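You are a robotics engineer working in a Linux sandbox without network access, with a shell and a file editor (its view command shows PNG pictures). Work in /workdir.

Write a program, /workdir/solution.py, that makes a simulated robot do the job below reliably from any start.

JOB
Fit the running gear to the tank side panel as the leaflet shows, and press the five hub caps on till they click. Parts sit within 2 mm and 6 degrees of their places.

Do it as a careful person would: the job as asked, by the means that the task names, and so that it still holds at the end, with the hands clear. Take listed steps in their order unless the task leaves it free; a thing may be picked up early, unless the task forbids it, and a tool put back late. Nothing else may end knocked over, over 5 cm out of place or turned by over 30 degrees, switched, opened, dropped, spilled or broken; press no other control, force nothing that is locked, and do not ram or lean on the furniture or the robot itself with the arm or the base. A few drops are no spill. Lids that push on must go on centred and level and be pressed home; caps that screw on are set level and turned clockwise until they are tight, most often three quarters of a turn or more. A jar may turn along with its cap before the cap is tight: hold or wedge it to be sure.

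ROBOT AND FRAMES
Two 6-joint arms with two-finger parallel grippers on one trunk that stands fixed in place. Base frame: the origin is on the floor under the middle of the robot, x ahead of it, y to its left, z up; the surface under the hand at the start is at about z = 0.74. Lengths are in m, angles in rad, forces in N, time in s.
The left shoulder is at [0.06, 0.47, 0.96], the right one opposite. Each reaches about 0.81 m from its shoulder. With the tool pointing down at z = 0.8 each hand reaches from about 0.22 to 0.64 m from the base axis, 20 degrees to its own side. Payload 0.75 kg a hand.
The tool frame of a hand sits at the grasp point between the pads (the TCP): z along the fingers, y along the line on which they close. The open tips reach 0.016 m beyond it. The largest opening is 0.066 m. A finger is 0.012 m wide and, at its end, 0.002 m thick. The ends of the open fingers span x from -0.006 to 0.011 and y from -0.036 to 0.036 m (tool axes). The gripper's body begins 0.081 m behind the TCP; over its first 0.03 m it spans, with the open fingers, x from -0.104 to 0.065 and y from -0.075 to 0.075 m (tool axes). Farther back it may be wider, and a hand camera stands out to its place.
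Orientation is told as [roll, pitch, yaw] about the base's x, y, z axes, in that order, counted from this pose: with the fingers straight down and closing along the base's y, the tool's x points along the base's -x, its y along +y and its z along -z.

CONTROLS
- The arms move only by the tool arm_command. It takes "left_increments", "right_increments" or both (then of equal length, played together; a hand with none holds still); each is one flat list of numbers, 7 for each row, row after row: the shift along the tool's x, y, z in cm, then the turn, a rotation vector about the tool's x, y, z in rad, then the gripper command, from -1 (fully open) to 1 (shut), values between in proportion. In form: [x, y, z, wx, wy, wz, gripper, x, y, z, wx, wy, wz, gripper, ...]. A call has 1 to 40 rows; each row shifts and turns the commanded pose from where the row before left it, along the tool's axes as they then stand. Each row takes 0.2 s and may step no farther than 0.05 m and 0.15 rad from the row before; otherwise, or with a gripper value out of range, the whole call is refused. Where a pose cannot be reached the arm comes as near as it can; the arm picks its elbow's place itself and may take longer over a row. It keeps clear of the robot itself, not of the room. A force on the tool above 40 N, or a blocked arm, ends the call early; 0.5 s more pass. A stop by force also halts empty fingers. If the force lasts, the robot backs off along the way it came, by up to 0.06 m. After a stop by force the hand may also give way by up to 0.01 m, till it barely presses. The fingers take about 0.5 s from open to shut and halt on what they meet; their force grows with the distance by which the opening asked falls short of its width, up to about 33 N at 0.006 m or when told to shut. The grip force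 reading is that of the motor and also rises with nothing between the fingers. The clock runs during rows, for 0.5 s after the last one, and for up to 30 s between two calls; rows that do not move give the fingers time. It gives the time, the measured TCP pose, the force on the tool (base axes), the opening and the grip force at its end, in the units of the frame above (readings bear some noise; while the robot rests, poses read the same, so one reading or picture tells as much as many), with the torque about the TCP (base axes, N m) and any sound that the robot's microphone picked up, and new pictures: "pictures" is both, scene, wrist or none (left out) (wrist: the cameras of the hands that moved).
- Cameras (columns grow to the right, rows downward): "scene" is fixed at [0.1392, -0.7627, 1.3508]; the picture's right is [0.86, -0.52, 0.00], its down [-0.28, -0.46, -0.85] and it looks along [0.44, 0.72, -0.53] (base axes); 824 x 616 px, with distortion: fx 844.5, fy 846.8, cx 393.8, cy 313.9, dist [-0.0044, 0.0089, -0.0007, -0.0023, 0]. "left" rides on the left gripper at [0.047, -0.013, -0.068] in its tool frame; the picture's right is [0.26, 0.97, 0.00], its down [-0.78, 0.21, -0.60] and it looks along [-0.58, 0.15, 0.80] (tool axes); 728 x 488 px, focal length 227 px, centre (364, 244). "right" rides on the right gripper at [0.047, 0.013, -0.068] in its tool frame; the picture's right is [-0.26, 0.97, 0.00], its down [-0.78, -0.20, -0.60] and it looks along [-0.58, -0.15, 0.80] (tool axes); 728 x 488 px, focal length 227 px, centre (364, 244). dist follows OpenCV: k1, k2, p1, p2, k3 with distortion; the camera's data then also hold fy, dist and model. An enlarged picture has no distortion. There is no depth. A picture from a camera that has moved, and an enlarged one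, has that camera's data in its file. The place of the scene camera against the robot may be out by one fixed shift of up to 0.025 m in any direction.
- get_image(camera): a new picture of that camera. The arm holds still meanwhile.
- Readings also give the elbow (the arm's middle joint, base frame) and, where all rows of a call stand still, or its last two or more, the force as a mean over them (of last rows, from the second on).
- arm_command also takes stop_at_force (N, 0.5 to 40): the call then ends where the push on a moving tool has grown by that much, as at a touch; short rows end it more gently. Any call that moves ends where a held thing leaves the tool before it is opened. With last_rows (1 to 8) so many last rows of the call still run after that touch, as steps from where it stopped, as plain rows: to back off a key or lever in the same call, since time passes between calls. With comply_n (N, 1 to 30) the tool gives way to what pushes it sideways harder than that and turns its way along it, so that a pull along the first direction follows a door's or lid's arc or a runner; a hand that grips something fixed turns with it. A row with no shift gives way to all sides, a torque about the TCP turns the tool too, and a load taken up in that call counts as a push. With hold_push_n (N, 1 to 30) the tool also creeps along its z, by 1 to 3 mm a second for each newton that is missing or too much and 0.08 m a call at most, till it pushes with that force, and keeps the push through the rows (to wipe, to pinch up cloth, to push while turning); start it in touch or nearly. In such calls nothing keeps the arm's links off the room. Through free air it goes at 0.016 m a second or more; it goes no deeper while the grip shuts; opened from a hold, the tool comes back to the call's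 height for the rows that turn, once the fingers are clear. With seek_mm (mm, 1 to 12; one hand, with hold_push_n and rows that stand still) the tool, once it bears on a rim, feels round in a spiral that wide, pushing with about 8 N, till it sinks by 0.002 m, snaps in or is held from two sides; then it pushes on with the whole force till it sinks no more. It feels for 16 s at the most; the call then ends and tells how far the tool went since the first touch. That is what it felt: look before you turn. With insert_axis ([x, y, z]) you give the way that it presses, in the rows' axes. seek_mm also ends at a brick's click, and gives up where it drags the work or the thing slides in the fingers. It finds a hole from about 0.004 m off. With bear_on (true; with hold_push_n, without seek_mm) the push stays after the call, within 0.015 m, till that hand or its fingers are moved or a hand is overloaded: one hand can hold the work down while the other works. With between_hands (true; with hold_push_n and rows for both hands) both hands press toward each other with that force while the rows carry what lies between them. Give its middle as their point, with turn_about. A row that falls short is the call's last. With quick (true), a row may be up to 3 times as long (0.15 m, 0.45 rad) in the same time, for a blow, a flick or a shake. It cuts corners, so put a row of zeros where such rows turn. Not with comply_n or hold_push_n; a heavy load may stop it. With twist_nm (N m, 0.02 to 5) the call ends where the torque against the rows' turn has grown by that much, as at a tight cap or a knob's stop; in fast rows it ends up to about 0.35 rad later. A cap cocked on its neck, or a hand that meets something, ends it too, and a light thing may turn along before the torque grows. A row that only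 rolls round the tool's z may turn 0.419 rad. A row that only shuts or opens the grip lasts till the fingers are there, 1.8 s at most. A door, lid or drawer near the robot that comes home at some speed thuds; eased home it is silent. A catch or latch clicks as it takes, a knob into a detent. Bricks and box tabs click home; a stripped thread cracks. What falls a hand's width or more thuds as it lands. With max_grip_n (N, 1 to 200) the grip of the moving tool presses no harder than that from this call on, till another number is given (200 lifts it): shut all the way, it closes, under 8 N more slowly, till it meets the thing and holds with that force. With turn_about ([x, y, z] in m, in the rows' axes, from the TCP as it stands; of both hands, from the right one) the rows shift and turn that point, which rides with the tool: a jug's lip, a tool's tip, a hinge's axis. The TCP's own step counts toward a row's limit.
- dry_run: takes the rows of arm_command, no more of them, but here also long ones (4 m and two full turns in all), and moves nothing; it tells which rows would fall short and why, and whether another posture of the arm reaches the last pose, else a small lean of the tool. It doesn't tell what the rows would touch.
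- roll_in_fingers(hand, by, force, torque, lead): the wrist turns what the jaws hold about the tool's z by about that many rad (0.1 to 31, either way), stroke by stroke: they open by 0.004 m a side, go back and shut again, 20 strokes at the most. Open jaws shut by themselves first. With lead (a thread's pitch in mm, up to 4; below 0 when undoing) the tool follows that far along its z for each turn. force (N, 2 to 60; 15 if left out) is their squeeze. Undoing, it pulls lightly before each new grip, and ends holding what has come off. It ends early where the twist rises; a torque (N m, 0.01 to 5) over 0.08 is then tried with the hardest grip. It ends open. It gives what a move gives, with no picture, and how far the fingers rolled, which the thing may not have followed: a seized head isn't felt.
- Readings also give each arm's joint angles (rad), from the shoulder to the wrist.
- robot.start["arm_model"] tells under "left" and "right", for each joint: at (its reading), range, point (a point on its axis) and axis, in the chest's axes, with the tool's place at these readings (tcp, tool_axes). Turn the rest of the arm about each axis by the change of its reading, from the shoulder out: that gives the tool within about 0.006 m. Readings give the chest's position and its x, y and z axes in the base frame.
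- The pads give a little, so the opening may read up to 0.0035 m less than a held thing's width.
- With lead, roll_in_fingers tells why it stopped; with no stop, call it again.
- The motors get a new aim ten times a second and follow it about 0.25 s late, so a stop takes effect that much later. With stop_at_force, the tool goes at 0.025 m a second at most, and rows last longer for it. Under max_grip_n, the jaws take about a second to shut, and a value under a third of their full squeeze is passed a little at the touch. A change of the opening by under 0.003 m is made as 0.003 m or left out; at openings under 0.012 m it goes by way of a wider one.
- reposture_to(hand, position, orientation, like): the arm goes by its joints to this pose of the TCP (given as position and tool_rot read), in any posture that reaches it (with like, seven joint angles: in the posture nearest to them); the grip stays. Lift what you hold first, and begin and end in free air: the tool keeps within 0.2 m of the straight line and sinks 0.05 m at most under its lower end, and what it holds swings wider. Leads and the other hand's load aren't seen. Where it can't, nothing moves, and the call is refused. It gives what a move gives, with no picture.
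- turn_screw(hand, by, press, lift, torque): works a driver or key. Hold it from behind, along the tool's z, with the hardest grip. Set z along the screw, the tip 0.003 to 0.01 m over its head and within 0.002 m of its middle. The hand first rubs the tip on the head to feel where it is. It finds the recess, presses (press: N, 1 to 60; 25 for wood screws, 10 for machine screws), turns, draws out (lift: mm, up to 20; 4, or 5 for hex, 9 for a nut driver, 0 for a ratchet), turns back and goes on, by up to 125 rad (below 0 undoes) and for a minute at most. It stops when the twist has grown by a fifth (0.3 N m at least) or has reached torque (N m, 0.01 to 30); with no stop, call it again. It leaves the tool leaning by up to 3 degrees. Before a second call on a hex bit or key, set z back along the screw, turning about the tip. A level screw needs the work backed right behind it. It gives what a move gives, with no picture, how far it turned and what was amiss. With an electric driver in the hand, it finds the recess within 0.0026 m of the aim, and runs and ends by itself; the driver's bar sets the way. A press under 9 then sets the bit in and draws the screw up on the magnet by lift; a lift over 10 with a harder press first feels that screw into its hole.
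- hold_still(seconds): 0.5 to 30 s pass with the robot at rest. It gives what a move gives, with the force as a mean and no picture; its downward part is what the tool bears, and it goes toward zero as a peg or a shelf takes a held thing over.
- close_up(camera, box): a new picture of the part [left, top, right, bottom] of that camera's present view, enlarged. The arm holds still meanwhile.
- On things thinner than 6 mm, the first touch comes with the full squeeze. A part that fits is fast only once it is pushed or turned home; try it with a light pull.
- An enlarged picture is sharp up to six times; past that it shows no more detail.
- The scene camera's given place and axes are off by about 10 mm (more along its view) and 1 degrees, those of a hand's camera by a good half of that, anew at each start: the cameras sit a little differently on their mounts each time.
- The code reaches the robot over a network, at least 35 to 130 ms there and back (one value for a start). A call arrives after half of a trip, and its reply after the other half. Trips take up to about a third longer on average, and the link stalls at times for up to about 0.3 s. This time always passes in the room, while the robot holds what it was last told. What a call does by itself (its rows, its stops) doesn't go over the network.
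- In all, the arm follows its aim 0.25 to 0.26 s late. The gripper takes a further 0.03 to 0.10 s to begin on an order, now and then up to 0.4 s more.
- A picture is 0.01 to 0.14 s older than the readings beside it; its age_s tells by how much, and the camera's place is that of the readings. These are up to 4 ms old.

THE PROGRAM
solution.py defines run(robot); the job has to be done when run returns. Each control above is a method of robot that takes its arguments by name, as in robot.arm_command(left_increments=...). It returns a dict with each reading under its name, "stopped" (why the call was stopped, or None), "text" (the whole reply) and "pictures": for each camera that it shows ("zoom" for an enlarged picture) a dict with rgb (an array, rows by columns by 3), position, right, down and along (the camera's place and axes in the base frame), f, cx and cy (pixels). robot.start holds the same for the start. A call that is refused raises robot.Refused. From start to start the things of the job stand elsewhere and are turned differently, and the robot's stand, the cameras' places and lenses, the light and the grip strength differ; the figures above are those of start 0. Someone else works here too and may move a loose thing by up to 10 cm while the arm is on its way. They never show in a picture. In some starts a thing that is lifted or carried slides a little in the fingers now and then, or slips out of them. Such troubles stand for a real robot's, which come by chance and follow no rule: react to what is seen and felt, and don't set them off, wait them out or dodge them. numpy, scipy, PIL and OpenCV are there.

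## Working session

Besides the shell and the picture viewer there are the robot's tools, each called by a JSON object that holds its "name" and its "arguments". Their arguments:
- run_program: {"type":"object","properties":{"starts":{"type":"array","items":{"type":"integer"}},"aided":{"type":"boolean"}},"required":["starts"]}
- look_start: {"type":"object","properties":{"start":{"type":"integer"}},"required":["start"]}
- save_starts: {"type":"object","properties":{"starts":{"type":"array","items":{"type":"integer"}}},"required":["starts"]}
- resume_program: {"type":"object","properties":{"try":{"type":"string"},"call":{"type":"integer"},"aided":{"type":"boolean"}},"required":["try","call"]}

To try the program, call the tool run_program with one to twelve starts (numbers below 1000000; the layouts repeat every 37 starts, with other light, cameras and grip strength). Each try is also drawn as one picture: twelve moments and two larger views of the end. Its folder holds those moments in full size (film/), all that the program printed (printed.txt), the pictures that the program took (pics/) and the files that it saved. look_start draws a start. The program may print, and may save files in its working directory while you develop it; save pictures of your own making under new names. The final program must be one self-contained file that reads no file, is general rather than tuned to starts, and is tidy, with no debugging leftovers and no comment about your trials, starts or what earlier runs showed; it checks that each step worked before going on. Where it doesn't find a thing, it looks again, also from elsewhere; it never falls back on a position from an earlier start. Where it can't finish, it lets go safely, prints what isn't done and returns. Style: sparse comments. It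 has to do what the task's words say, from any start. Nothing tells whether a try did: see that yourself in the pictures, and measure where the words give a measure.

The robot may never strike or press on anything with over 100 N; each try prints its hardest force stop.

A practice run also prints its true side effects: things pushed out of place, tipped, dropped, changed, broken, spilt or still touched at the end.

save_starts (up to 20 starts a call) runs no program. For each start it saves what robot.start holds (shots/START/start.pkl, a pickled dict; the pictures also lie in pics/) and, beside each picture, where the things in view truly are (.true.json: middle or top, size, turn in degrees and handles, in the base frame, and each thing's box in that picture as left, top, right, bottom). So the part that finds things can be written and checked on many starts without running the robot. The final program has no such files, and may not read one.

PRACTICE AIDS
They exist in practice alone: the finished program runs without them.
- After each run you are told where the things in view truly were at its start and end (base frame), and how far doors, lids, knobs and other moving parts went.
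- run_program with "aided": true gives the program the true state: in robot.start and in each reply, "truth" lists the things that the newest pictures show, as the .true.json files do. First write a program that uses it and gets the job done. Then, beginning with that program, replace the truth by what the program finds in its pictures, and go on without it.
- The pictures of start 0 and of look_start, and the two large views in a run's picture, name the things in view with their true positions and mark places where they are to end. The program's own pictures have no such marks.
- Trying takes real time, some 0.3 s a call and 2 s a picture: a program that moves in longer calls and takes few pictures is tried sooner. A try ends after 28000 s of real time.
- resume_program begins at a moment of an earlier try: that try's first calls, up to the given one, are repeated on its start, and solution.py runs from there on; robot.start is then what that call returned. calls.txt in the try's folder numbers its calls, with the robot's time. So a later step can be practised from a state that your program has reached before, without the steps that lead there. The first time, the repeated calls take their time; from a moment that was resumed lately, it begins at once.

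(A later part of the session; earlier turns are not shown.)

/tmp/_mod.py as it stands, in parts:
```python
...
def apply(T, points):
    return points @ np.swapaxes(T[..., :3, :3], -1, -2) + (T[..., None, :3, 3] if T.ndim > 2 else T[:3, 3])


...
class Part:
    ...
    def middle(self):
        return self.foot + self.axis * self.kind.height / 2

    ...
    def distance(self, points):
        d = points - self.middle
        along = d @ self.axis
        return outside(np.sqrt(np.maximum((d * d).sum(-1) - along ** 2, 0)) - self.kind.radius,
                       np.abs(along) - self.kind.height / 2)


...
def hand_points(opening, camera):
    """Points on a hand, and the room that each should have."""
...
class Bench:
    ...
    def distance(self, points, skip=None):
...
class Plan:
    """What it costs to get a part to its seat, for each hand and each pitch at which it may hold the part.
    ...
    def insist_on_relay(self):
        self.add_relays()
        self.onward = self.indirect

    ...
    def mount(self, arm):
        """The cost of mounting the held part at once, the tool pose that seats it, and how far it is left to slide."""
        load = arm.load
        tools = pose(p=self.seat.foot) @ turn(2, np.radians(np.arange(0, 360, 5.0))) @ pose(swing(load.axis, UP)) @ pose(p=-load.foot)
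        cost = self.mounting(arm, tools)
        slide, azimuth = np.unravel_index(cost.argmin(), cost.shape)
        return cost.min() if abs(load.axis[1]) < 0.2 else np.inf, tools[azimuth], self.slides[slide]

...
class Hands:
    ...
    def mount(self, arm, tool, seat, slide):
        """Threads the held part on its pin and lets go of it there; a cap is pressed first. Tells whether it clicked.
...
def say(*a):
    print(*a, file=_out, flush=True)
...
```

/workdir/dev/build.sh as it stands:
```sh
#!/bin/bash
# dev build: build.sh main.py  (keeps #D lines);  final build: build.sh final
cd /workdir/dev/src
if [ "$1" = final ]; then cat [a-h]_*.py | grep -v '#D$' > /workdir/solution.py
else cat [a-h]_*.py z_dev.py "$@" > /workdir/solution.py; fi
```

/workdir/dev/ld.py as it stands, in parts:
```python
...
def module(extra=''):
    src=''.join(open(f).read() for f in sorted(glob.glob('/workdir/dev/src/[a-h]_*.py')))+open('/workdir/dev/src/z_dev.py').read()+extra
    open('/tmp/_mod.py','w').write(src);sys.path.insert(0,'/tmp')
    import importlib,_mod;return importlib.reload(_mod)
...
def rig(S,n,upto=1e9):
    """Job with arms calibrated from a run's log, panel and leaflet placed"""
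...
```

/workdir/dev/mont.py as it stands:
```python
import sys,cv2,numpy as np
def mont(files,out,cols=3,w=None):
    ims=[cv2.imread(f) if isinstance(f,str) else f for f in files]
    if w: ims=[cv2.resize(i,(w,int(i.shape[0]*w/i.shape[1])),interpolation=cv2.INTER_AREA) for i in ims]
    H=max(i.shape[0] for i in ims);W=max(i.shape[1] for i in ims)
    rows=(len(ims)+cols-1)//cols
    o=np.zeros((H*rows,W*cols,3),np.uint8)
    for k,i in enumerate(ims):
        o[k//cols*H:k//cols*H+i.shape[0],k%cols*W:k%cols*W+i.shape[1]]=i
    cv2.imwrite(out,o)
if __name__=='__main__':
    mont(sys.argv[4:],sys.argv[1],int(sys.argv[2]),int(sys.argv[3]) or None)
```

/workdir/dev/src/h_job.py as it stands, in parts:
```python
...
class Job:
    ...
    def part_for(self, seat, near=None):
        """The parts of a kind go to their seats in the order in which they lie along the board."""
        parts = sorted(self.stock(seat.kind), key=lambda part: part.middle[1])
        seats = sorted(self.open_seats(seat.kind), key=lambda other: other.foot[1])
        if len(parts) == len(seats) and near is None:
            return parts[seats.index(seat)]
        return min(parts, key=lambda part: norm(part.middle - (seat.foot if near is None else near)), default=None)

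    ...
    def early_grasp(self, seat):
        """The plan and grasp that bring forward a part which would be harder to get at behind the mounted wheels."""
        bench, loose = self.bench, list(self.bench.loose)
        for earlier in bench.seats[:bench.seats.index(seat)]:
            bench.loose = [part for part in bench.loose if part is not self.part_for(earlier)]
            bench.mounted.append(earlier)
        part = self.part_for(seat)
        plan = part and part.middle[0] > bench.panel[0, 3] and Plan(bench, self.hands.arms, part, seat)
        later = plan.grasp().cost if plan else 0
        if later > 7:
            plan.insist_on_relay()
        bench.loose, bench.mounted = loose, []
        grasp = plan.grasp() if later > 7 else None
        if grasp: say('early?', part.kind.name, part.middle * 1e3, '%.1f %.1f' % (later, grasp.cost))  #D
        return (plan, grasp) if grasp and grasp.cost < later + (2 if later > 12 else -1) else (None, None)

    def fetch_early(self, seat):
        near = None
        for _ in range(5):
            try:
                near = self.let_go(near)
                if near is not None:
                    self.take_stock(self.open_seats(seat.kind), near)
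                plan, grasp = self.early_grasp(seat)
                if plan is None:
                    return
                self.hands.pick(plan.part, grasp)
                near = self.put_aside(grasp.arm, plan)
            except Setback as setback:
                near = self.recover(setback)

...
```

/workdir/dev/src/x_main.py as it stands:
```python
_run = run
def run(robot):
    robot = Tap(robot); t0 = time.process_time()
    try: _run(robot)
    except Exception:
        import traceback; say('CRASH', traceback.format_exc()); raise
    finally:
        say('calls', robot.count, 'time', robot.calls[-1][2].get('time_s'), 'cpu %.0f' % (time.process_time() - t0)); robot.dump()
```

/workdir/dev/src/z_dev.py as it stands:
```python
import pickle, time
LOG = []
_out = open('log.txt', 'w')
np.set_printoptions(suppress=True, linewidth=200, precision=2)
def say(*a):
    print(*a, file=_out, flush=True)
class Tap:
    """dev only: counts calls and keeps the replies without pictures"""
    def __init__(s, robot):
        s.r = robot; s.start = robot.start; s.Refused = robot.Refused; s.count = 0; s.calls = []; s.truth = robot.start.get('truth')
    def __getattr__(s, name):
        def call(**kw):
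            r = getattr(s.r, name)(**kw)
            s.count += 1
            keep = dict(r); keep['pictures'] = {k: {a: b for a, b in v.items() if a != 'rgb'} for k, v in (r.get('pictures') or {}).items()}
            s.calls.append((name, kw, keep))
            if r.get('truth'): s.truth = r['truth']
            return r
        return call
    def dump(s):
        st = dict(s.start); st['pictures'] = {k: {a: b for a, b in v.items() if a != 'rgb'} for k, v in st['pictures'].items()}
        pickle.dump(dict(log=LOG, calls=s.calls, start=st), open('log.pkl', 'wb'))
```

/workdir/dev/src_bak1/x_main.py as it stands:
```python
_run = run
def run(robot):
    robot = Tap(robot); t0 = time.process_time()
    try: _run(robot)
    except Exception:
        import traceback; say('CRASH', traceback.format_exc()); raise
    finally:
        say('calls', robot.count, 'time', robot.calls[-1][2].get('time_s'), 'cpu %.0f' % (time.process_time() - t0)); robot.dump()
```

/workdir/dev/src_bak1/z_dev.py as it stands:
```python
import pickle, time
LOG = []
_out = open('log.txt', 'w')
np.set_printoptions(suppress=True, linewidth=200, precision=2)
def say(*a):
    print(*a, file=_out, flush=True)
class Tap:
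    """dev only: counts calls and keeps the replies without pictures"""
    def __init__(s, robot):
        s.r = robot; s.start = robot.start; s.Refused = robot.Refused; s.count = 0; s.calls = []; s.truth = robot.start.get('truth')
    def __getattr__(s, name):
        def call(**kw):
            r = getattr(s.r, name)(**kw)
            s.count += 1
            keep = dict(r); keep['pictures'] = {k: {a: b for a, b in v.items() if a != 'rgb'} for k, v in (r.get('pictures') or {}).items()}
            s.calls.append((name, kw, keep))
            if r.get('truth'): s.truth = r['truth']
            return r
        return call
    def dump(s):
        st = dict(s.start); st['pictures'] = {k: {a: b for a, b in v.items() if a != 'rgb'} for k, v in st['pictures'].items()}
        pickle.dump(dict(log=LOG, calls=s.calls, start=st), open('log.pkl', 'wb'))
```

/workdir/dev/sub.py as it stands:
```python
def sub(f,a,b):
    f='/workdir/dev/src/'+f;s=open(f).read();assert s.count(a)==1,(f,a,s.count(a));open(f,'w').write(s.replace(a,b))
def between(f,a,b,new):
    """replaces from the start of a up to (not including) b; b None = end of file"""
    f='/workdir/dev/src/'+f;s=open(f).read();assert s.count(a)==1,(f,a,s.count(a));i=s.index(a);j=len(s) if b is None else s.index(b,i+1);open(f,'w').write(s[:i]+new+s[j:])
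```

View /tmp/m.png

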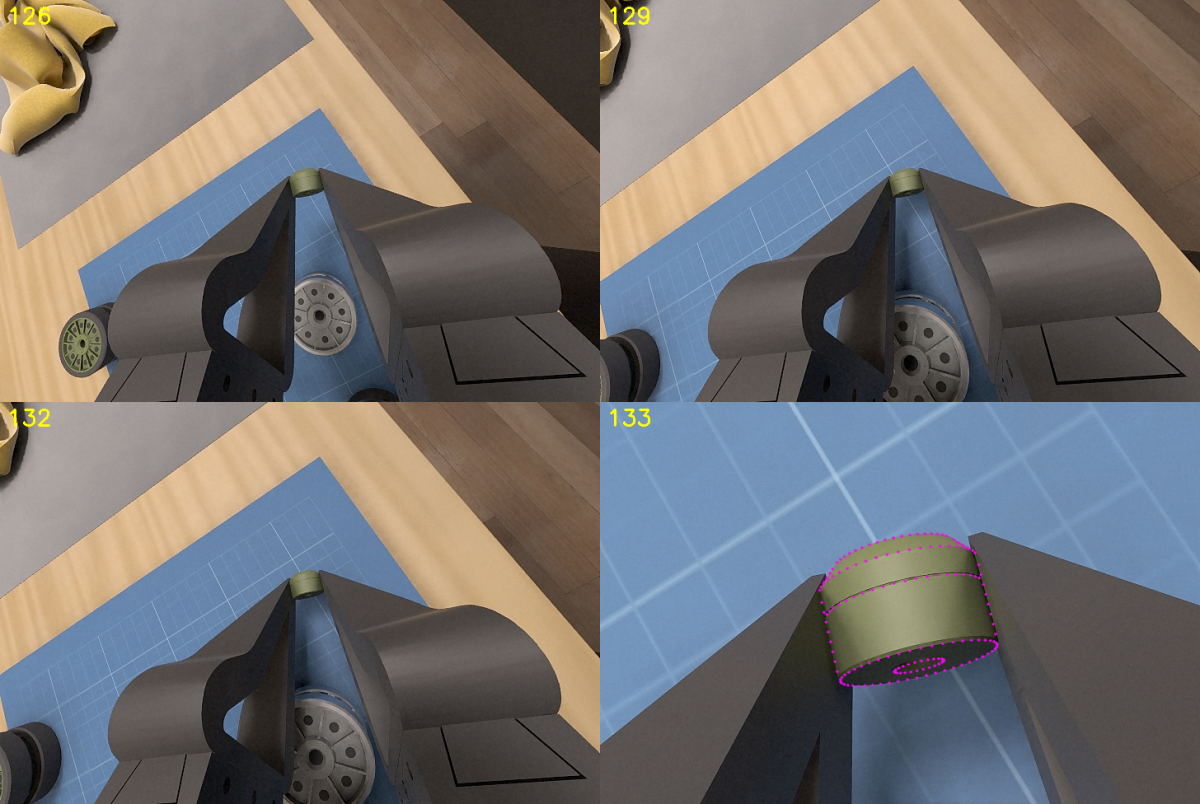

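```bash
cd /workdir/dev; cat > t54.py <<'E'
from ld import *
S=module()
n='030_start126'
job,d=rig(S,n);b=job.bench
np.set_printoptions(suppress=True,precision=1,linewidth=200)
for p in b.loose: print(p.kind.name,p.middle*1e3)
arm=job.hands.arms[1]
for e in d['log']:
    if e[0]=='look' and 126<=e[-1]<=133:
        T=e[4]@np.linalg.inv(arm.mount)
        pts,need=S.hand_points(.015,arm.mount[:3,3]);P=S.apply(T,pts);D=b.distance(P)
        print(e[-1],T[:3,3]*1e3,'z',T[:3,2]*100,'x',T[:3,0]*100)
        for i in np.argsort(D-need)[:5]: print('   ',pts[i]*1e3,P[i]*1e3,D[i]*1e3,need[i]*1e3)
E
python3 t54.py; grep -n -E "^(examined|pick|nothing|early|set down|SETBACK)" ../runs/030_start126/log.txt | head -30 | cut -c1-170
```

```text
hub cap [-58.3 -43.7   6.2]
hub cap [-14.  -67.8   6.2]
hub cap [  -3.  -145.9    6.2]
steel-rimmed wheel [ -63.5 -256.1   11. ]
idler wheel [ 130.5 -236.2   10. ]
hub cap [180.9  35.6  -2.5]
final drive cover [-61.4 322.9   5. ]
steel-rimmed wheel [ 79.7 388.5  11. ]
steel-rimmed wheel [-11.1 234.   11. ]
hub cap [-136.6   13.3    6.2]
drive wheel [ 144.8 -148.1   10. ]
rubber-tyred wheel [ 132.9 -326.6   11. ]
rubber-tyred wheel [ -56.1 -165.9   11. ]
126 [-100.5 -317.8   72.9] z [-23.  -66.4 -71.1] x [-25.  -66.6  70.3]
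    [-106.   30.  -97.] [ -79.9 -172.5   67. ] 45.01007293031503 8.0
    [-106.   10.  -97.] [ -61.1 -179.3   67.3] 45.26203737015029 8.0
    [-106.  -10.  -97.] [ -42.2 -186.1   67.5] 45.51400180998554 8.0
    [-106.  -30.  -97.] [ -23.4 -192.9   67.8] 48.615227629726064 8.0
    [-118.   30. -123.] [ -70.9 -147.3   77.1] 55.07433307012749 8.0
129 [-100.5 -317.1   26.8] z [-23.7 -65.9 -71.4] x [-24.4 -67.1  70. ]
    [-106.   30.  -97.] [ -79.9 -171.9   21.9] -0.1467273108476906 8.0
    [-106.   10.  -97.] [ -61.1 -178.7   21.9] -0.11126047723745633 8.0
    [-106.  -10.  -97.] [ -42.3 -185.5   21.9] -0.07579364362723592 8.0
    [-118.   30. -123.] [ -70.8 -146.7   32. ] 10.027198079040948 8.0
    [-118.   10. -123.] [ -52.  -153.5   32.1] 10.062664912651183 8.0
132 [ -95.6 -315.2   24.9] z [-22.6 -65.3 -72.3] x [-23.9 -68.2  69.1]
    [-106.   30.  -97.] [ -76.6 -169.7   21.6] -0.37078397290173093 8.0
    [-106.   10.  -97.] [ -57.8 -176.3   21.7] -0.33492237289961535 8.0
    [-106.  -10.  -97.] [ -38.9 -182.9   21.7] -0.2990607728974859 8.0
    [-118.   30. -123.] [ -67.9 -144.5   32.1] 10.123846774908206 8.0
    [-118.   10. -123.] [ -49.  -151.1   32.2] 10.159708374910322 8.0
14:examined hub cap [-58.32 -43.74   5.87] [-0.01  0.    1.  ] 0.94 # 56
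16:examined hub cap [-14.04 -67.77   5.26] [0.02 0.01 1.  ] 0.87 # 63
18:examined hub cap [  -3.05 -145.91    6.07] [-0. -0.  1.] 0.94 # 69
20:examined steel-rimmed wheel [ -63.52 -256.08   10.99] [ 0.   -0.03  1.  ] 0.89 # 72
24:examined idler wheel [ 130.5  -236.17   10.07] [ 0.03 -0.01  1.  ] 0.99 # 75
27:examined hub cap [180.94  35.58  -2.48] [ 0.02  0.01 -1.  ] 0.62 # 82
29:examined final drive cover [-61.38 322.9    6.7 ] [0.01 0.03 1.  ] 0.90 # 85
31:examined steel-rimmed wheel [ 79.68 388.49  11.17] [ 0.01 -0.    1.  ] 0.96 # 88
33:examined steel-rimmed wheel [-11.09 234.01  10.73] [ 0.02 -0.01  1.  ] 0.91 # 91
35:examined hub cap [-136.61   13.3     5.21] [0.   0.01 1.  ] 0.89 # 99
39:examined drive wheel [ 144.76 -148.13    9.95] [0.01 0.   1.  ] 0.99 # 103
43:examined rubber-tyred wheel [ 132.88 -326.56   11.44] [0. 0. 1.] 0.91 # 106
47:examined rubber-tyred wheel [ -56.13 -165.94   11.13] [-0. -0.  1.] 0.93 # 109
48:early? hub cap [180.94  35.58  -2.48] 19.6 19.6
49:pick hub cap [180.94  35.58  -2.48] [ 0.02  0.01 -1.  ] right cost 19.6 pitch -135 skew -0.00 [ 0.7   1.38  0.6  -0.04  0.39  0.04] # 109
56:set down right [-105.   -330.      8.02] [-0.33 -0.94  0.  ] [ 0.64  0.9   1.65 -0.49  1.35 -0.26] # 124
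61:SETBACK something lies where the part was to be set down None
62:set down right [-105.    -90.      8.85] [-0.78  0.62 -0.06] [0.58 0.97 1.42 0.69 1.18 0.87] # 134
67:examined hub cap [-102.9   -89.4     8.07] [-0.78  0.63  0.01] 0.79 # 152
68:pick final drive cover [-61.38 322.9    5.  ] [0. 0. 1.] left cost 2.5 pitch 5 skew 0.00 [-0.54  0.63  1.89 -0.05  0.55 -0.08] # 152
97:pick drive wheel [ 144.76 -148.13   10.  ] [0. 0. 1.] right cost 4.9 pitch 14 skew 0.00 [ 0.48  1.14  0.86  0.01  0.95 -0.2 ] # 203
104:set down right [-55.    90.    10.11] [-0.01  0.    1.  ] [ 1.02  1.2   0.76 -0.04  1.    0.02] # 219
112:examined drive wheel [-54.02  91.4   10.43] [ 0. -0.  1.] 0.93 # 235
113:pick drive wheel [-54.02  91.4   10.  ] [0. 0. 1.] left cost 0.7 pitch 9 skew 0.00 [-0.91  0.98  1.18 -0.04  0.82 -0.1 ] # 235
134:pick idler wheel [ 130.5  -236.17   10.  ] [0. 0. 1.] right cost 0.4 pitch 0 skew 0.00 [ 0.37  1.13  0.87 -0.06  1.19  0.08] # 273
157:pick rubber-tyred wheel [ -56.13 -165.94   11.  ] [0. 0. 1.] right cost 4.1 pitch 41 skew 0.00 [ 0.45  1.07  1.18  0.42  1.49 -2.48] # 316
184:pick rubber-tyred wheel [ 132.88 -326.56   11.  ] [0. 0. 1.] right cost 0.8 pitch 0 skew 0.00 [ 0.2   1.05  1.02 -0.06  1.11  0.09] # 362
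200:pick steel-rimmed wheel [ -63.52 -256.08   11.  ] [0. 0. 1.] right cost 1.2 pitch 5 skew 0.00 [ 0.5   0.61  1.92 -0.05  0.58  0.02] # 394
216:pick steel-rimmed wheel [ 79.68 388.49  11.  ] [0. 0. 1.] left cost 2.3 pitch 23 skew 0.00 [-0.11  0.82  1.56 -0.64  0.66  1.51] # 426
218:SETBACK the part is no longer there [0.08 0.39 0.01]
```

```bash
cd /workdir/dev; grep -n "def early_grasp" -A18 src/h_job.py; python3 - <<'E'
from sub import *
between('h_job.py','        part = self.part_for(seat)\n        plan = part and part.middle[0]','    def fetch_early',
'''        part, plan = self.part_for(seat), None
        later = Plan(bench, arms, part, seat).grasp().cost if part and part.middle[0] > bench.panel[0, 3] else 0
        bench.loose = loose
        if later > 7:
            plan = Plan(bench, arms, part, seat)
            plan.insist_on_relay()
        bench.mounted = []
        grasp = plan and plan.grasp()
        if grasp: say('early?', part.kind.name, part.middle * 1e3, '%.1f %.1f' % (later, grasp.cost))  #D
        return (plan, grasp) if grasp and grasp.cost < later + (2 if later > 12 else -1) else (None, None)

''')
sub('h_job.py',"        bench, loose = self.bench, list(self.bench.loose)\n","        bench, arms, loose = self.bench, self.hands.arms, list(self.bench.loose)\n")
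E
grep -n "def early_grasp" -A20 src/h_job.py; sed -n 140,200p ../runs/030_start121/log.txt | head -0; grep -n -E "^(mount final|SETBACK)" ../runs/030_start121/log.txt; awk '/^mount final/{c++} c==1' ../runs/030_start121/log.txt | grep -E "over|mount" | head -20
```

```text
194:    def early_grasp(self, seat):
195-        """The plan and grasp that bring forward a part which would be harder to get at behind the mounted wheels."""
196-        bench, loose = self.bench, list(self.bench.loose)
197-        for earlier in bench.seats[:bench.seats.index(seat)]:
198-            bench.loose = [part for part in bench.loose if part is not self.part_for(earlier)]
199-            bench.mounted.append(earlier)
200-        part = self.part_for(seat)
201-        plan = part and part.middle[0] > bench.panel[0, 3] and Plan(bench, self.hands.arms, part, seat)
202-        later = plan.grasp().cost if plan else 0
203-        if later > 7:
204-            plan.insist_on_relay()
205-        bench.loose, bench.mounted = loose, []
206-        grasp = plan.grasp() if later > 7 else None
207-        if grasp: say('early?', part.kind.name, part.middle * 1e3, '%.1f %.1f' % (later, grasp.cost))  #D
208-        return (plan, grasp) if grasp and grasp.cost < later + (2 if later > 12 else -1) else (None, None)
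209-
210-    def fetch_early(self, seat):
211-        near = None
212-        for _ in range(5):
194:    def early_grasp(self, seat):
195-        """The plan and grasp that bring forward a part which would be harder to get at behind the mounted wheels."""
196-        bench, arms, loose = self.bench, self.hands.arms, list(self.bench.loose)
197-        for earlier in bench.seats[:bench.seats.index(seat)]:
198-            bench.loose = [part for part in bench.loose if part is not self.part_for(earlier)]
199-            bench.mounted.append(earlier)
200-        part, plan = self.part_for(seat), None
201-        later = Plan(bench, arms, part, seat).grasp().cost if part and part.middle[0] > bench.panel[0, 3] else 0
202-        bench.loose = loose
203-        if later > 7:
204-            plan = Plan(bench, arms, part, seat)
205-            plan.insist_on_relay()
206-        bench.mounted = []
207-        grasp = plan and plan.grasp()
208-        if grasp: say('early?', part.kind.name, part.middle * 1e3, '%.1f %.1f' % (later, grasp.cost))  #D
209-        return (plan, grasp) if grasp and grasp.cost < later + (2 if later > 12 else -1) else (None, None)
210-
211-    def fetch_early(self, seat):
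212-        near = None
213-        for _ in range(5):
214-            try:
58:mount final drive cover [ 80.46 168.98   4.  ] cost 1.5 0.005 [-0.6   1.14  0.87 -0.    0.8   0.02]
91:SETBACK the part does not come to rest over its pin None
92:mount final drive cover [ 80.46 168.98   4.  ] cost 1.4 0.005 [-0.61  1.15  0.85  0.02  0.82 -0.04]
194:SETBACK the part does not go on its pin None
mount final drive cover [ 80.46 168.98   4.  ] cost 1.5 0.005 [-0.6   1.14  0.87 -0.    0.8   0.02]
  over [ 1.22  1.73 21.03]
  over [ 1.64  1.88 10.27]
  over [-0.63  2.04  2.35]
  over [0.57 1.21 1.4 ]
  over [0.5  0.82 0.85]
  over [ 0.41  0.01 10.93]
  over [ 1.92 -1.63 10.24]
  over [-1.9  -0.91  1.66]
  over [ 0.01 -1.22  0.88]
  over [-0.63  0.96  8.53]
  over [-2.59  1.16  2.25]
  over [-1.66  1.4  -0.02]
  over [-1.35  0.66 -0.8 ]
  over [ 2.73 -1.74 11.43]
  over [1.01 1.6  4.24]
  over [-0.61  2.13  0.03]
SETBACK the part does not come to rest over its pin None
```

```bash
cd /workdir/dev; ./build.sh x_main.py; python3 -c "import ast;ast.parse(open('/workdir/solution.py').read())"
```

```text
(no output)
```

{"name": "run_program", "arguments": {"starts": [116,128,129,130,131,132,133,134,135,136,137,138]}}

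```text
start 116: the program ran to its end; ended at 1007 s after 771 calls; force stops 0; side effects: none; picture: runs/031_start116/film.png
truly, at the start (base frame, m): rubber-tyred road wheel middle [0.43, -0.504, 0.751], turned 161.0 degrees; steel-rimmed road wheel middle [0.378, -0.002, 0.759], turned 123.0 degrees; steel-rimmed road wheel middle [0.551, -0.403, 0.759], turned 144.0 degrees; steel-rimmed road wheel middle [0.316, 0.117, 0.759], turned 54.0 degrees; rubber-tyred road wheel middle [0.506, 0.328, 0.759], turned 43.0 degrees; final drive cover middle [0.574, 0.209, 0.753], turned -3.0 degrees; drive wheel middle [0.446, -0.133, 0.758], turned -80.0 degrees; small idler wheel middle [0.464, -0.296, 0.758], turned -38.0 degrees; hub cap middle [0.593, -0.1, 0.749], turned 122.0 degrees; hub cap middle [0.463, 0.174, 0.754], turned 84.0 degrees; hub cap middle [0.347, 0.246, 0.754], turned -32.0 degrees; hub cap middle [0.429, -0.077, 0.754], turned -171.0 degrees; hub cap middle [0.609, -0.162, 0.746], turned -171.0 degrees; wheels project board middle [0.435, -0.05, 0.746], turned -90.0 degrees; tank side panel middle [0.507, -0.05, 0.766], turned -90.0 degrees
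truly, at the end (base frame, m): rubber-tyred road wheel middle [0.492, -0.162, 0.768], turned -127.0 degrees; steel-rimmed road wheel middle [0.492, -0.042, 0.768], turned 132.0 degrees; steel-rimmed road wheel middle [0.491, -0.106, 0.768], turned -158.0 degrees; steel-rimmed road wheel middle [0.491, 0.012, 0.768], turned 57.0 degrees; rubber-tyred road wheel middle [0.492, 0.066, 0.768], turned -12.0 degrees; final drive cover middle [0.516, 0.118, 0.757], turned -14.0 degrees; drive wheel middle [0.515, 0.118, 0.772], turned -50.0 degrees; small idler wheel middle [0.516, -0.218, 0.769], turned -37.0 degrees; hub cap middle [0.492, -0.106, 0.786], turned -148.0 degrees; hub cap middle [0.491, 0.012, 0.786], turned 77.0 degrees; hub cap middle [0.491, 0.066, 0.786], turned -37.0 degrees; hub cap middle [0.491, -0.042, 0.786], turned -175.0 degrees; hub cap middle [0.492, -0.162, 0.786], turned -111.0 degrees
All parts are fitted and the caps are pressed home.

start 128: the program ran to its end; ended at 903 s after 724 calls; force stops 0; side effects: none; picture: runs/031_start128/film.png
truly, at the start (base frame, m): rubber-tyred road wheel middle [0.623, -0.264, 0.759], turned 70.0 degrees; steel-rimmed road wheel middle [0.319, 0.215, 0.756], turned 148.0 degrees; steel-rimmed road wheel middle [0.411, -0.295, 0.759], turned 89.0 degrees; steel-rimmed road wheel middle [0.44, 0.224, 0.759], turned -80.0 degrees; rubber-tyred road wheel middle [0.48, 0.009, 0.759], turned 2.0 degrees; final drive cover middle [0.513, 0.307, 0.753], turned -105.0 degrees; drive wheel middle [0.467, -0.109, 0.758], turned 75.0 degrees; small idler wheel middle [0.518, -0.393, 0.758], turned -138.0 degrees; hub cap middle [0.397, 0.318, 0.754], turned 90.0 degrees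; hub cap middle [0.355, 0.134, 0.754], turned 77.0 degrees; hub cap middle [0.574, 0.267, 0.754], turned 13.0 degrees; hub cap middle [0.458, 0.274, 0.754], turned 0.0 degrees; hub cap middle [0.445, -0.052, 0.754], turned -101.0 degrees; wheels project board middle [0.485, 0.0, 0.746], turned -90.0 degrees; tank side panel middle [0.557, 0.0, 0.766], turned -90.0 degrees
truly, at the end (base frame, m): rubber-tyred road wheel middle [0.542, -0.112, 0.768], turned 121.0 degrees; steel-rimmed road wheel middle [0.541, 0.007, 0.768], turned -102.0 degrees; steel-rimmed road wheel middle [0.541, -0.057, 0.768], turned -149.0 degrees; steel-rimmed road wheel middle [0.541, 0.062, 0.768], turned -176.0 degrees; rubber-tyred road wheel middle [0.541, 0.116, 0.768], turned -27.0 degrees; final drive cover middle [0.565, 0.168, 0.757], turned -115.0 degrees; drive wheel middle [0.565, 0.168, 0.772], turned 112.0 degrees; small idler wheel middle [0.566, -0.169, 0.769], turned -113.0 degrees; hub cap middle [0.541, 0.115, 0.786], turned 74.0 degrees; hub cap middle [0.541, -0.057, 0.786], turned 55.0 degrees; hub cap middle [0.541, 0.007, 0.786], turned -53.0 degrees; hub cap middle [0.541, 0.061, 0.786], turned -28.0 degrees; hub cap middle [0.542, -0.113, 0.786], turned -115.0 degrees
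All parts are fitted and the caps are pressed home.

start 129: the program ran to its end; ended at 846 s after 720 calls; force stops 0; side effects: none; picture: runs/031_start129/film.png
truly, at the start (base frame, m): rubber-tyred road wheel middle [0.489, -0.37, 0.759], turned 21.0 degrees; steel-rimmed road wheel middle [0.34, 0.303, 0.759], turned 6.0 degrees; steel-rimmed road wheel middle [0.425, -0.48, 0.751], turned -48.0 degrees; steel-rimmed road wheel middle [0.347, 0.19, 0.759], turned -166.0 degrees; rubber-tyred road wheel middle [0.383, 0.042, 0.759], turned 28.0 degrees; final drive cover middle [0.515, 0.324, 0.753], turned 53.0 degrees; drive wheel middle [0.283, -0.122, 0.758], turned -58.0 degrees; small idler wheel middle [0.458, -0.295, 0.758], turned -115.0 degrees; hub cap middle [0.559, 0.098, 0.746], turned 100.0 degrees; hub cap middle [0.366, -0.107, 0.754], turned 6.0 degrees; hub cap middle [0.268, 0.043, 0.754], turned -74.0 degrees; hub cap middle [0.279, -0.345, 0.754], turned 60.0 degrees; hub cap middle [0.513, 0.057, 0.754], turned -54.0 degrees; tank side panel middle [0.458, -0.05, 0.766], turned -90.0 degrees; wheels project board middle [0.385, -0.05, 0.746], turned -90.0 degrees; wheels leaflet middle [0.688, -0.056, 0.873], turned -85.0 degrees
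truly, at the end (base frame, m): rubber-tyred road wheel middle [0.441, -0.163, 0.768], turned 80.0 degrees; steel-rimmed road wheel middle [0.441, 0.012, 0.768], turned -128.0 degrees; steel-rimmed road wheel middle [0.441, -0.107, 0.768], turned 88.0 degrees; steel-rimmed road wheel middle [0.441, -0.043, 0.768], turned 105.0 degrees; rubber-tyred road wheel middle [0.441, 0.066, 0.768], turned 10.0 degrees; final drive cover middle [0.465, 0.117, 0.757], turned 32.0 degrees; drive wheel middle [0.465, 0.117, 0.772], turned -26.0 degrees; small idler wheel middle [0.466, -0.218, 0.769], turned -112.0 degrees; hub cap middle [0.441, 0.066, 0.786], turned 156.0 degrees; hub cap middle [0.441, -0.106, 0.786], turned 2.0 degrees; hub cap middle [0.441, -0.042, 0.786], turned -114.0 degrees; hub cap middle [0.441, -0.162, 0.786], turned 68.0 degrees; hub cap middle [0.441, 0.012, 0.786], turned -65.0 degrees
All parts are fitted and the caps are pressed home.

start 130: the program ran to its end; ended at 2023 s after 979 calls; force stops 0; side effects: none; picture: runs/031_start130/film.png
truly, at the start (base frame, m): rubber-tyred road wheel middle [0.675, -0.171, 0.759], turned 100.0 degrees; steel-rimmed road wheel middle [0.505, 0.436, 0.759], turned 170.0 degrees; steel-rimmed road wheel middle [0.543, -0.354, 0.758], turned 5.0 degrees; steel-rimmed road wheel middle [0.372, 0.215, 0.756], turned -80.0 degrees; rubber-tyred road wheel middle [0.526, 0.078, 0.759], turned 157.0 degrees; final drive cover middle [0.534, 0.214, 0.753], turned -72.0 degrees; drive wheel middle [0.375, -0.096, 0.755], turned 20.0 degrees; small idler wheel middle [0.579, -0.217, 0.758], turned -96.0 degrees; hub cap middle [0.666, -0.075, 0.754], turned -37.0 degrees; hub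 cap middle [0.432, -0.02, 0.754], turned 122.0 degrees; hub cap middle [0.529, -0.159, 0.754], turned -161.0 degrees; hub cap middle [0.563, 0.144, 0.754], turned 175.0 degrees; hub cap middle [0.371, 0.096, 0.746], turned -95.0 degrees; wheels project board middle [0.535, 0.05, 0.746], turned -90.0 degrees; tank side panel middle [0.607, 0.05, 0.766], turned -90.0 degrees
truly, at the end (base frame, m): rubber-tyred road wheel middle [0.653, -0.062, 0.769], turned 103.0 degrees; steel-rimmed road wheel middle [0.611, 0.106, 0.769], turned -72.0 degrees; steel-rimmed road wheel middle [0.639, -0.008, 0.769], turned 155.0 degrees; steel-rimmed road wheel middle [0.624, 0.054, 0.769], turned 43.0 degrees; rubber-tyred road wheel middle [0.598, 0.159, 0.769], turned -146.0 degrees; drive wheel middle [0.608, 0.215, 0.776], turned 43.0 degrees; small idler wheel middle [0.69, -0.111, 0.774], turned -77.0 degrees; hub cap middle [0.622, 0.054, 0.786], turned -37.0 degrees; hub cap middle [0.637, -0.009, 0.786], turned 97.0 degrees; hub cap middle [0.651, -0.063, 0.787], turned -156.0 degrees; hub cap middle [0.596, 0.158, 0.786], turned -151.0 degrees; hub cap middle [0.609, 0.106, 0.786], turned -115.0 degrees
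Giving up: it has taken too long
Not fitted: hub cap

start 131: the program ran to its end; ended at 1131 s after 825 calls; force stops 0; side effects: none; picture: runs/031_start131/film.png
truly, at the start (base frame, m): rubber-tyred road wheel middle [0.598, -0.313, 0.756], turned 78.0 degrees; steel-rimmed road wheel middle [0.295, 0.056, 0.759], turned -174.0 degrees; steel-rimmed road wheel middle [0.504, -0.379, 0.759], turned -61.0 degrees; steel-rimmed road wheel middle [0.422, 0.087, 0.759], turned 25.0 degrees; rubber-tyred road wheel middle [0.569, 0.369, 0.759], turned -11.0 degrees; final drive cover middle [0.378, 0.317, 0.753], turned -76.0 degrees; drive wheel middle [0.315, -0.221, 0.758], turned 161.0 degrees; small idler wheel middle [0.397, -0.396, 0.758], turned -2.0 degrees; hub cap middle [0.394, 0.029, 0.754], turned -88.0 degrees; hub cap middle [0.599, 0.067, 0.746], turned -119.0 degrees; hub cap middle [0.353, -0.288, 0.754], turned 81.0 degrees; hub cap middle [0.576, -0.096, 0.754], turned -151.0 degrees; hub cap middle [0.366, -0.056, 0.754], turned 40.0 degrees; wheels project board middle [0.435, 0.0, 0.746], turned -90.0 degrees; tank side panel middle [0.507, 0.0, 0.766], turned -90.0 degrees
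truly, at the end (base frame, m): rubber-tyred road wheel middle [0.492, -0.112, 0.768], turned 145.0 degrees; steel-rimmed road wheel middle [0.491, 0.008, 0.768], turned -170.0 degrees; steel-rimmed road wheel middle [0.491, -0.057, 0.768], turned -1.0 degrees; steel-rimmed road wheel middle [0.491, 0.062, 0.768], turned 4.0 degrees; rubber-tyred road wheel middle [0.491, 0.116, 0.768], turned -75.0 degrees; drive wheel middle [0.515, 0.168, 0.772], turned -149.0 degrees; small idler wheel middle [0.517, -0.168, 0.769], turned 20.0 degrees; hub cap middle [0.491, 0.062, 0.786], turned -77.0 degrees; hub cap middle [0.491, 0.116, 0.786], turned -172.0 degrees; hub cap middle [0.491, -0.112, 0.786], turned 86.0 degrees; hub cap middle [0.491, -0.056, 0.786], turned -142.0 degrees; hub cap middle [0.491, 0.008, 0.786], turned 59.0 degrees
All parts are fitted and the caps are pressed home.

start 132: the program ran to its end; ended at 890 s after 728 calls; force stops 0; side effects: none; picture: runs/031_start132/film.png
truly, at the start (base frame, m): rubber-tyred road wheel middle [0.567, -0.317, 0.759], turned -82.0 degrees; steel-rimmed road wheel middle [0.535, 0.365, 0.756], turned 162.0 degrees; steel-rimmed road wheel middle [0.368, -0.336, 0.759], turned -5.0 degrees; steel-rimmed road wheel middle [0.346, 0.207, 0.759], turned 7.0 degrees; rubber-tyred road wheel middle [0.351, -0.175, 0.759], turned -16.0 degrees; final drive cover middle [0.435, 0.277, 0.753], turned 162.0 degrees; drive wheel middle [0.399, -0.098, 0.758], turned 122.0 degrees; small idler wheel middle [0.5, -0.458, 0.756], turned -102.0 degrees; hub cap middle [0.578, 0.198, 0.754], turned -172.0 degrees; hub cap middle [0.366, 0.284, 0.754], turned -33.0 degrees; hub cap middle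 [0.533, 0.182, 0.754], turned 53.0 degrees; hub cap middle [0.423, -0.01, 0.754], turned 107.0 degrees; hub cap middle [0.569, -0.158, 0.754], turned -150.0 degrees; wheels project board middle [0.435, -0.05, 0.746], turned -90.0 degrees; tank side panel middle [0.507, -0.05, 0.766], turned -90.0 degrees
truly, at the end (base frame, m): rubber-tyred road wheel middle [0.491, -0.162, 0.768], turned -31.0 degrees; steel-rimmed road wheel middle [0.491, 0.012, 0.768], turned 12.0 degrees; steel-rimmed road wheel middle [0.491, -0.106, 0.768], turned 39.0 degrees; steel-rimmed road wheel middle [0.49, -0.042, 0.768], turned 60.0 degrees; rubber-tyred road wheel middle [0.49, 0.066, 0.768], turned -176.0 degrees; final drive cover middle [0.515, 0.118, 0.757], turned 153.0 degrees; drive wheel middle [0.514, 0.118, 0.772], turned 87.0 degrees; small idler wheel middle [0.515, -0.218, 0.769], turned 2.0 degrees; hub cap middle [0.491, 0.012, 0.786], turned 166.0 degrees; hub cap middle [0.491, 0.066, 0.786], turned -36.0 degrees; hub cap middle [0.491, -0.042, 0.786], turned 78.0 degrees; hub cap middle [0.491, -0.106, 0.786], turned 99.0 degrees; hub cap middle [0.491, -0.162, 0.786], turned -141.0 degrees
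All parts are fitted and the caps are pressed home.

start 133: the program ran to its end; ended at 776 s after 598 calls; force stops 0; side effects: none; picture: runs/031_start133/film.png
truly, at the start (base frame, m): rubber-tyred road wheel middle [0.47, -0.31, 0.759], turned -121.0 degrees; steel-rimmed road wheel middle [0.624, 0.137, 0.759], turned 179.0 degrees; steel-rimmed road wheel middle [0.482, -0.412, 0.756], turned 85.0 degrees; steel-rimmed road wheel middle [0.616, 0.279, 0.759], turned -172.0 degrees; rubber-tyred road wheel middle [0.465, 0.369, 0.759], turned -66.0 degrees; final drive cover middle [0.619, 0.351, 0.753], turned 177.0 degrees; drive wheel middle [0.497, -0.1, 0.758], turned 90.0 degrees; small idler wheel middle [0.428, -0.24, 0.758], turned 150.0 degrees; hub cap middle [0.372, 0.024, 0.754], turned -128.0 degrees; hub cap middle [0.49, 0.033, 0.754], turned -14.0 degrees; hub cap middle [0.495, 0.101, 0.754], turned 130.0 degrees; hub cap middle [0.409, 0.042, 0.754], turned -112.0 degrees; hub cap middle [0.356, -0.194, 0.754], turned 123.0 degrees; wheels project board middle [0.485, 0.0, 0.746], turned -90.0 degrees; tank side panel middle [0.557, 0.0, 0.766], turned -90.0 degrees
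truly, at the end (base frame, m): rubber-tyred road wheel middle [0.541, -0.112, 0.768], turned -75.0 degrees; steel-rimmed road wheel middle [0.541, 0.008, 0.768], turned 140.0 degrees; steel-rimmed road wheel middle [0.541, -0.056, 0.768], turned -114.0 degrees; steel-rimmed road wheel middle [0.541, 0.062, 0.768], turned 138.0 degrees; rubber-tyred road wheel middle [0.541, 0.116, 0.768], turned -112.0 degrees; final drive cover middle [0.565, 0.168, 0.757], turned 157.0 degrees; drive wheel middle [0.565, 0.168, 0.772], turned 40.0 degrees; small idler wheel middle [0.566, -0.168, 0.769], turned 151.0 degrees; hub cap middle [0.541, -0.056, 0.786], turned -150.0 degrees; hub cap middle [0.541, 0.008, 0.786], turned -10.0 degrees; hub cap middle [0.541, 0.116, 0.786], turned 102.0 degrees; hub cap middle [0.541, 0.062, 0.786], turned -102.0 degrees; hub cap middle [0.541, -0.112, 0.786], turned 116.0 degrees
All parts are fitted and the caps are pressed home.

start 134: the program ran to its end; ended at 828 s after 671 calls; force stops 0; side effects: none; picture: runs/031_start134/film.png
truly, at the start (base frame, m): rubber-tyred road wheel middle [0.522, -0.466, 0.756], turned -157.0 degrees; steel-rimmed road wheel middle [0.439, -0.018, 0.759], turned 176.0 degrees; steel-rimmed road wheel middle [0.421, -0.333, 0.759], turned 89.0 degrees; steel-rimmed road wheel middle [0.402, 0.068, 0.759], turned -144.0 degrees; rubber-tyred road wheel middle [0.505, 0.344, 0.759], turned 72.0 degrees; final drive cover middle [0.633, 0.051, 0.753], turned 98.0 degrees; drive wheel middle [0.467, -0.247, 0.758], turned 17.0 degrees; small idler wheel middle [0.481, -0.357, 0.758], turned -171.0 degrees; hub cap middle [0.645, -0.096, 0.746], turned 110.0 degrees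; hub cap middle [0.387, 0.161, 0.754], turned 38.0 degrees; hub cap middle [0.323, 0.019, 0.746], turned -138.0 degrees; hub cap middle [0.508, 0.108, 0.754], turned 159.0 degrees; hub cap middle [0.363, -0.193, 0.754], turned -109.0 degrees; wheels project board middle [0.485, -0.05, 0.746], turned -90.0 degrees; tank side panel middle [0.557, -0.05, 0.766], turned -90.0 degrees
truly, at the end (base frame, m): rubber-tyred road wheel middle [0.542, -0.162, 0.768], turned -35.0 degrees; steel-rimmed road wheel middle [0.542, -0.042, 0.768], turned -169.0 degrees; steel-rimmed road wheel middle [0.542, -0.106, 0.768], turned -162.0 degrees; steel-rimmed road wheel middle [0.542, 0.012, 0.768], turned -139.0 degrees; rubber-tyred road wheel middle [0.542, 0.066, 0.768], turned 20.0 degrees; final drive cover middle [0.566, 0.118, 0.757], turned 60.0 degrees; drive wheel middle [0.565, 0.118, 0.772], turned 63.0 degrees; small idler wheel middle [0.567, -0.218, 0.769], turned -156.0 degrees; hub cap middle [0.542, -0.106, 0.786], turned 80.0 degrees; hub cap middle [0.542, 0.066, 0.786], turned 18.0 degrees; hub cap middle [0.542, -0.042, 0.786], turned -100.0 degrees; hub cap middle [0.542, 0.012, 0.786], turned 153.0 degrees; hub cap middle [0.542, -0.162, 0.786], turned -117.0 degrees
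All parts are fitted and the caps are pressed home.

start 135: the program ran to its end; ended at 1153 s after 732 calls; force stops 0; side effects: none; picture: runs/031_start135/film.png
truly, at the start (base frame, m): rubber-tyred road wheel middle [0.517, -0.472, 0.755], turned -177.0 degrees; steel-rimmed road wheel middle [0.518, -0.119, 0.759], turned 77.0 degrees; steel-rimmed road wheel middle [0.64, -0.449, 0.759], turned 123.0 degrees; steel-rimmed road wheel middle [0.639, 0.362, 0.756], turned -41.0 degrees; rubber-tyred road wheel middle [0.579, 0.179, 0.759], turned 178.0 degrees; final drive cover middle [0.544, 0.308, 0.753], turned 47.0 degrees; drive wheel middle [0.395, -0.214, 0.758], turned -117.0 degrees; small idler wheel middle [0.465, -0.329, 0.758], turned -90.0 degrees; hub cap middle [0.676, -0.089, 0.754], turned -180.0 degrees; hub cap middle [0.54, 0.0, 0.754], turned 156.0 degrees; hub cap middle [0.649, 0.214, 0.754], turned 134.0 degrees; hub cap middle [0.401, -0.304, 0.754], turned -103.0 degrees; hub cap middle [0.411, 0.149, 0.754], turned -3.0 degrees; wheels project board middle [0.535, -0.05, 0.746], turned -90.0 degrees; tank side panel middle [0.607, -0.05, 0.766], turned -90.0 degrees
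truly, at the end (base frame, m): rubber-tyred road wheel middle [0.592, -0.162, 0.768], turned -40.0 degrees; steel-rimmed road wheel middle [0.592, -0.042, 0.768], turned 58.0 degrees; steel-rimmed road wheel middle [0.592, -0.106, 0.768], turned -172.0 degrees; steel-rimmed road wheel middle [0.592, 0.012, 0.768], turned 160.0 degrees; rubber-tyred road wheel middle [0.591, 0.066, 0.768], turned 172.0 degrees; final drive cover middle [0.615, 0.118, 0.757], turned 86.0 degrees; drive wheel middle [0.615, 0.118, 0.772], turned -85.0 degrees; small idler wheel middle [0.616, -0.218, 0.769], turned -142.0 degrees; hub cap middle [0.591, -0.042, 0.786], turned -140.0 degrees; hub cap middle [0.591, -0.162, 0.786], turned 137.0 degrees; hub cap middle [0.591, 0.066, 0.786], turned 123.0 degrees; hub cap middle [0.591, -0.106, 0.786], turned -129.0 degrees; hub cap middle [0.591, 0.012, 0.786], turned 85.0 degrees
All parts are fitted and the caps are pressed home.

start 136: the program ran to its end; ended at 872 s after 684 calls; force stops 0; side effects: none; picture: runs/031_start136/film.png
truly, at the start (base frame, m): rubber-tyred road wheel middle [0.531, -0.319, 0.759], turned 11.0 degrees; steel-rimmed road wheel middle [0.564, 0.282, 0.759], turned 176.0 degrees; steel-rimmed road wheel middle [0.518, -0.209, 0.759], turned -90.0 degrees; steel-rimmed road wheel middle [0.404, 0.425, 0.759], turned -173.0 degrees; rubber-tyred road wheel middle [0.43, 0.214, 0.759], turned 127.0 degrees; final drive cover middle [0.571, 0.197, 0.753], turned 131.0 degrees; drive wheel middle [0.566, -0.142, 0.758], turned -3.0 degrees; small idler wheel middle [0.388, -0.347, 0.758], turned -64.0 degrees; hub cap middle [0.414, 0.063, 0.754], turned 163.0 degrees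; hub cap middle [0.445, -0.075, 0.754], turned 137.0 degrees; hub cap middle [0.594, -0.002, 0.746], turned 179.0 degrees; hub cap middle [0.306, 0.09, 0.754], turned 52.0 degrees; hub cap middle [0.312, -0.213, 0.754], turned -76.0 degrees; wheels project board middle [0.435, 0.05, 0.746], turned -90.0 degrees; tank side panel middle [0.507, 0.05, 0.766], turned -90.0 degrees; wheels leaflet middle [0.746, -0.044, 0.873], turned -85.0 degrees
truly, at the end (base frame, m): rubber-tyred road wheel middle [0.491, -0.062, 0.768], turned 59.0 degrees; steel-rimmed road wheel middle [0.491, 0.058, 0.768], turned 124.0 degrees; steel-rimmed road wheel middle [0.492, -0.006, 0.768], turned -55.0 degrees; steel-rimmed road wheel middle [0.491, 0.112, 0.768], turned 120.0 degrees; rubber-tyred road wheel middle [0.491, 0.166, 0.768], turned 93.0 degrees; final drive cover middle [0.515, 0.218, 0.757], turned 134.0 degrees; drive wheel middle [0.514, 0.218, 0.772], turned 55.0 degrees; small idler wheel middle [0.516, -0.118, 0.769], turned -48.0 degrees; hub cap middle [0.491, 0.058, 0.786], turned 166.0 degrees; hub cap middle [0.491, -0.006, 0.786], turned 142.0 degrees; hub cap middle [0.491, 0.166, 0.786], turned -121.0 degrees; hub cap middle [0.491, 0.112, 0.786], turned 70.0 degrees; hub cap middle [0.492, -0.062, 0.786], turned -71.0 degrees; duster middle [0.531, -0.612, 0.756], its own corners [[0.473, -0.676, 0.741], [0.433, -0.604, 0.743], [0.617, -0.594, 0.741], [0.597, -0.681, 0.741]], 27% lying open
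All parts are fitted and the caps are pressed home.

start 137: the program ran to its end; ended at 745 s after 681 calls; force stops 0; side effects: none; picture: runs/031_start137/film.png
truly, at the start (base frame, m): rubber-tyred road wheel middle [0.546, -0.198, 0.759], turned 155.0 degrees; steel-rimmed road wheel middle [0.294, 0.202, 0.759], turned 88.0 degrees; steel-rimmed road wheel middle [0.528, -0.322, 0.759], turned -25.0 degrees; steel-rimmed road wheel middle [0.395, 0.376, 0.759], turned -126.0 degrees; rubber-tyred road wheel middle [0.417, 0.226, 0.759], turned -42.0 degrees; final drive cover middle [0.417, 0.15, 0.753], turned 89.0 degrees; drive wheel middle [0.42, 0.078, 0.758], turned 124.0 degrees; small idler wheel middle [0.4, -0.279, 0.758], turned -76.0 degrees; hub cap middle [0.569, 0.081, 0.754], turned -69.0 degrees; hub cap middle [0.295, -0.005, 0.754], turned 32.0 degrees; hub cap middle [0.397, -0.082, 0.754], turned 159.0 degrees; hub cap middle [0.38, -0.116, 0.754], turned 38.0 degrees; hub cap middle [0.295, 0.272, 0.754], turned -23.0 degrees; wheels project board middle [0.435, 0.05, 0.746], turned -90.0 degrees; tank side panel middle [0.507, 0.05, 0.766], turned -90.0 degrees
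truly, at the end (base frame, m): rubber-tyred road wheel middle [0.491, -0.063, 0.768], turned -169.0 degrees; steel-rimmed road wheel middle [0.491, 0.058, 0.768], turned 62.0 degrees; steel-rimmed road wheel middle [0.491, -0.007, 0.768], turned -16.0 degrees; steel-rimmed road wheel middle [0.491, 0.112, 0.768], turned 162.0 degrees; rubber-tyred road wheel middle [0.491, 0.166, 0.768], turned -83.0 degrees; final drive cover middle [0.515, 0.218, 0.757], turned 100.0 degrees; drive wheel middle [0.515, 0.218, 0.772], turned 145.0 degrees; small idler wheel middle [0.516, -0.118, 0.769], turned -73.0 degrees; hub cap middle [0.491, 0.112, 0.786], turned -67.0 degrees; hub cap middle [0.491, 0.058, 0.786], turned 49.0 degrees; hub cap middle [0.491, -0.006, 0.786], turned 169.0 degrees; hub cap middle [0.491, -0.062, 0.786], turned 32.0 degrees; hub cap middle [0.491, 0.166, 0.786], turned -16.0 degrees; duster middle [0.531, -0.612, 0.756], its own corners [[0.473, -0.676, 0.741], [0.433, -0.604, 0.743], [0.617, -0.594, 0.741], [0.597, -0.681, 0.741]], 27% lying open
All parts are fitted and the caps are pressed home.

start 138: the program ran to its end; ended at 1048 s after 762 calls; force stops 0; side effects: none; picture: runs/031_start138/film.png
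truly, at the start (base frame, m): rubber-tyred road wheel middle [0.534, -0.391, 0.751], turned 104.0 degrees; steel-rimmed road wheel middle [0.402, 0.006, 0.759], turned 75.0 degrees; steel-rimmed road wheel middle [0.454, -0.216, 0.759], turned -63.0 degrees; steel-rimmed road wheel middle [0.37, 0.391, 0.759], turned -55.0 degrees; rubber-tyred road wheel middle [0.4, 0.307, 0.759], turned 3.0 degrees; drive wheel middle [0.279, -0.189, 0.756], turned 28.0 degrees; small idler wheel middle [0.596, -0.212, 0.755], turned 83.0 degrees; hub cap middle [0.3, 0.153, 0.754], turned 92.0 degrees; hub cap middle [0.3, 0.259, 0.754], turned 163.0 degrees; hub cap middle [0.326, 0.058, 0.754], turned 28.0 degrees; hub cap middle [0.569, 0.049, 0.754], turned -86.0 degrees; hub cap middle [0.447, -0.077, 0.754], turned -169.0 degrees; wheels project board middle [0.435, 0.05, 0.746], turned -90.0 degrees; tank side panel middle [0.507, 0.05, 0.766], turned -90.0 degrees; wheels leaflet middle [0.735, 0.058, 0.873], turned -82.0 degrees
truly, at the end (base frame, m): rubber-tyred road wheel middle [0.492, -0.063, 0.768], turned 166.0 degrees; steel-rimmed road wheel middle [0.491, 0.058, 0.768], turned 59.0 degrees; steel-rimmed road wheel middle [0.491, -0.007, 0.768], turned -77.0 degrees; steel-rimmed road wheel middle [0.491, 0.111, 0.768], turned -122.0 degrees; rubber-tyred road wheel middle [0.491, 0.165, 0.768], turned -52.0 degrees; final drive cover middle [0.515, 0.218, 0.757], turned 140.0 degrees; drive wheel middle [0.515, 0.218, 0.772], turned 16.0 degrees; small idler wheel middle [0.517, -0.119, 0.769], turned 89.0 degrees; hub cap middle [0.491, 0.112, 0.786], turned 104.0 degrees; hub cap middle [0.491, 0.166, 0.786], turned 171.0 degrees; hub cap middle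 [0.491, 0.058, 0.786], turned 36.0 degrees; hub cap middle [0.491, -0.006, 0.786], turned -92.0 degrees; hub cap middle [0.491, -0.062, 0.786], turned -168.0 degrees; duster middle [0.531, -0.612, 0.756], its own corners [[0.473, -0.676, 0.741], [0.433, -0.604, 0.743], [0.617, -0.594, 0.741], [0.597, -0.681, 0.741]], 27% lying open
All parts are fitted and the caps are pressed home.
```

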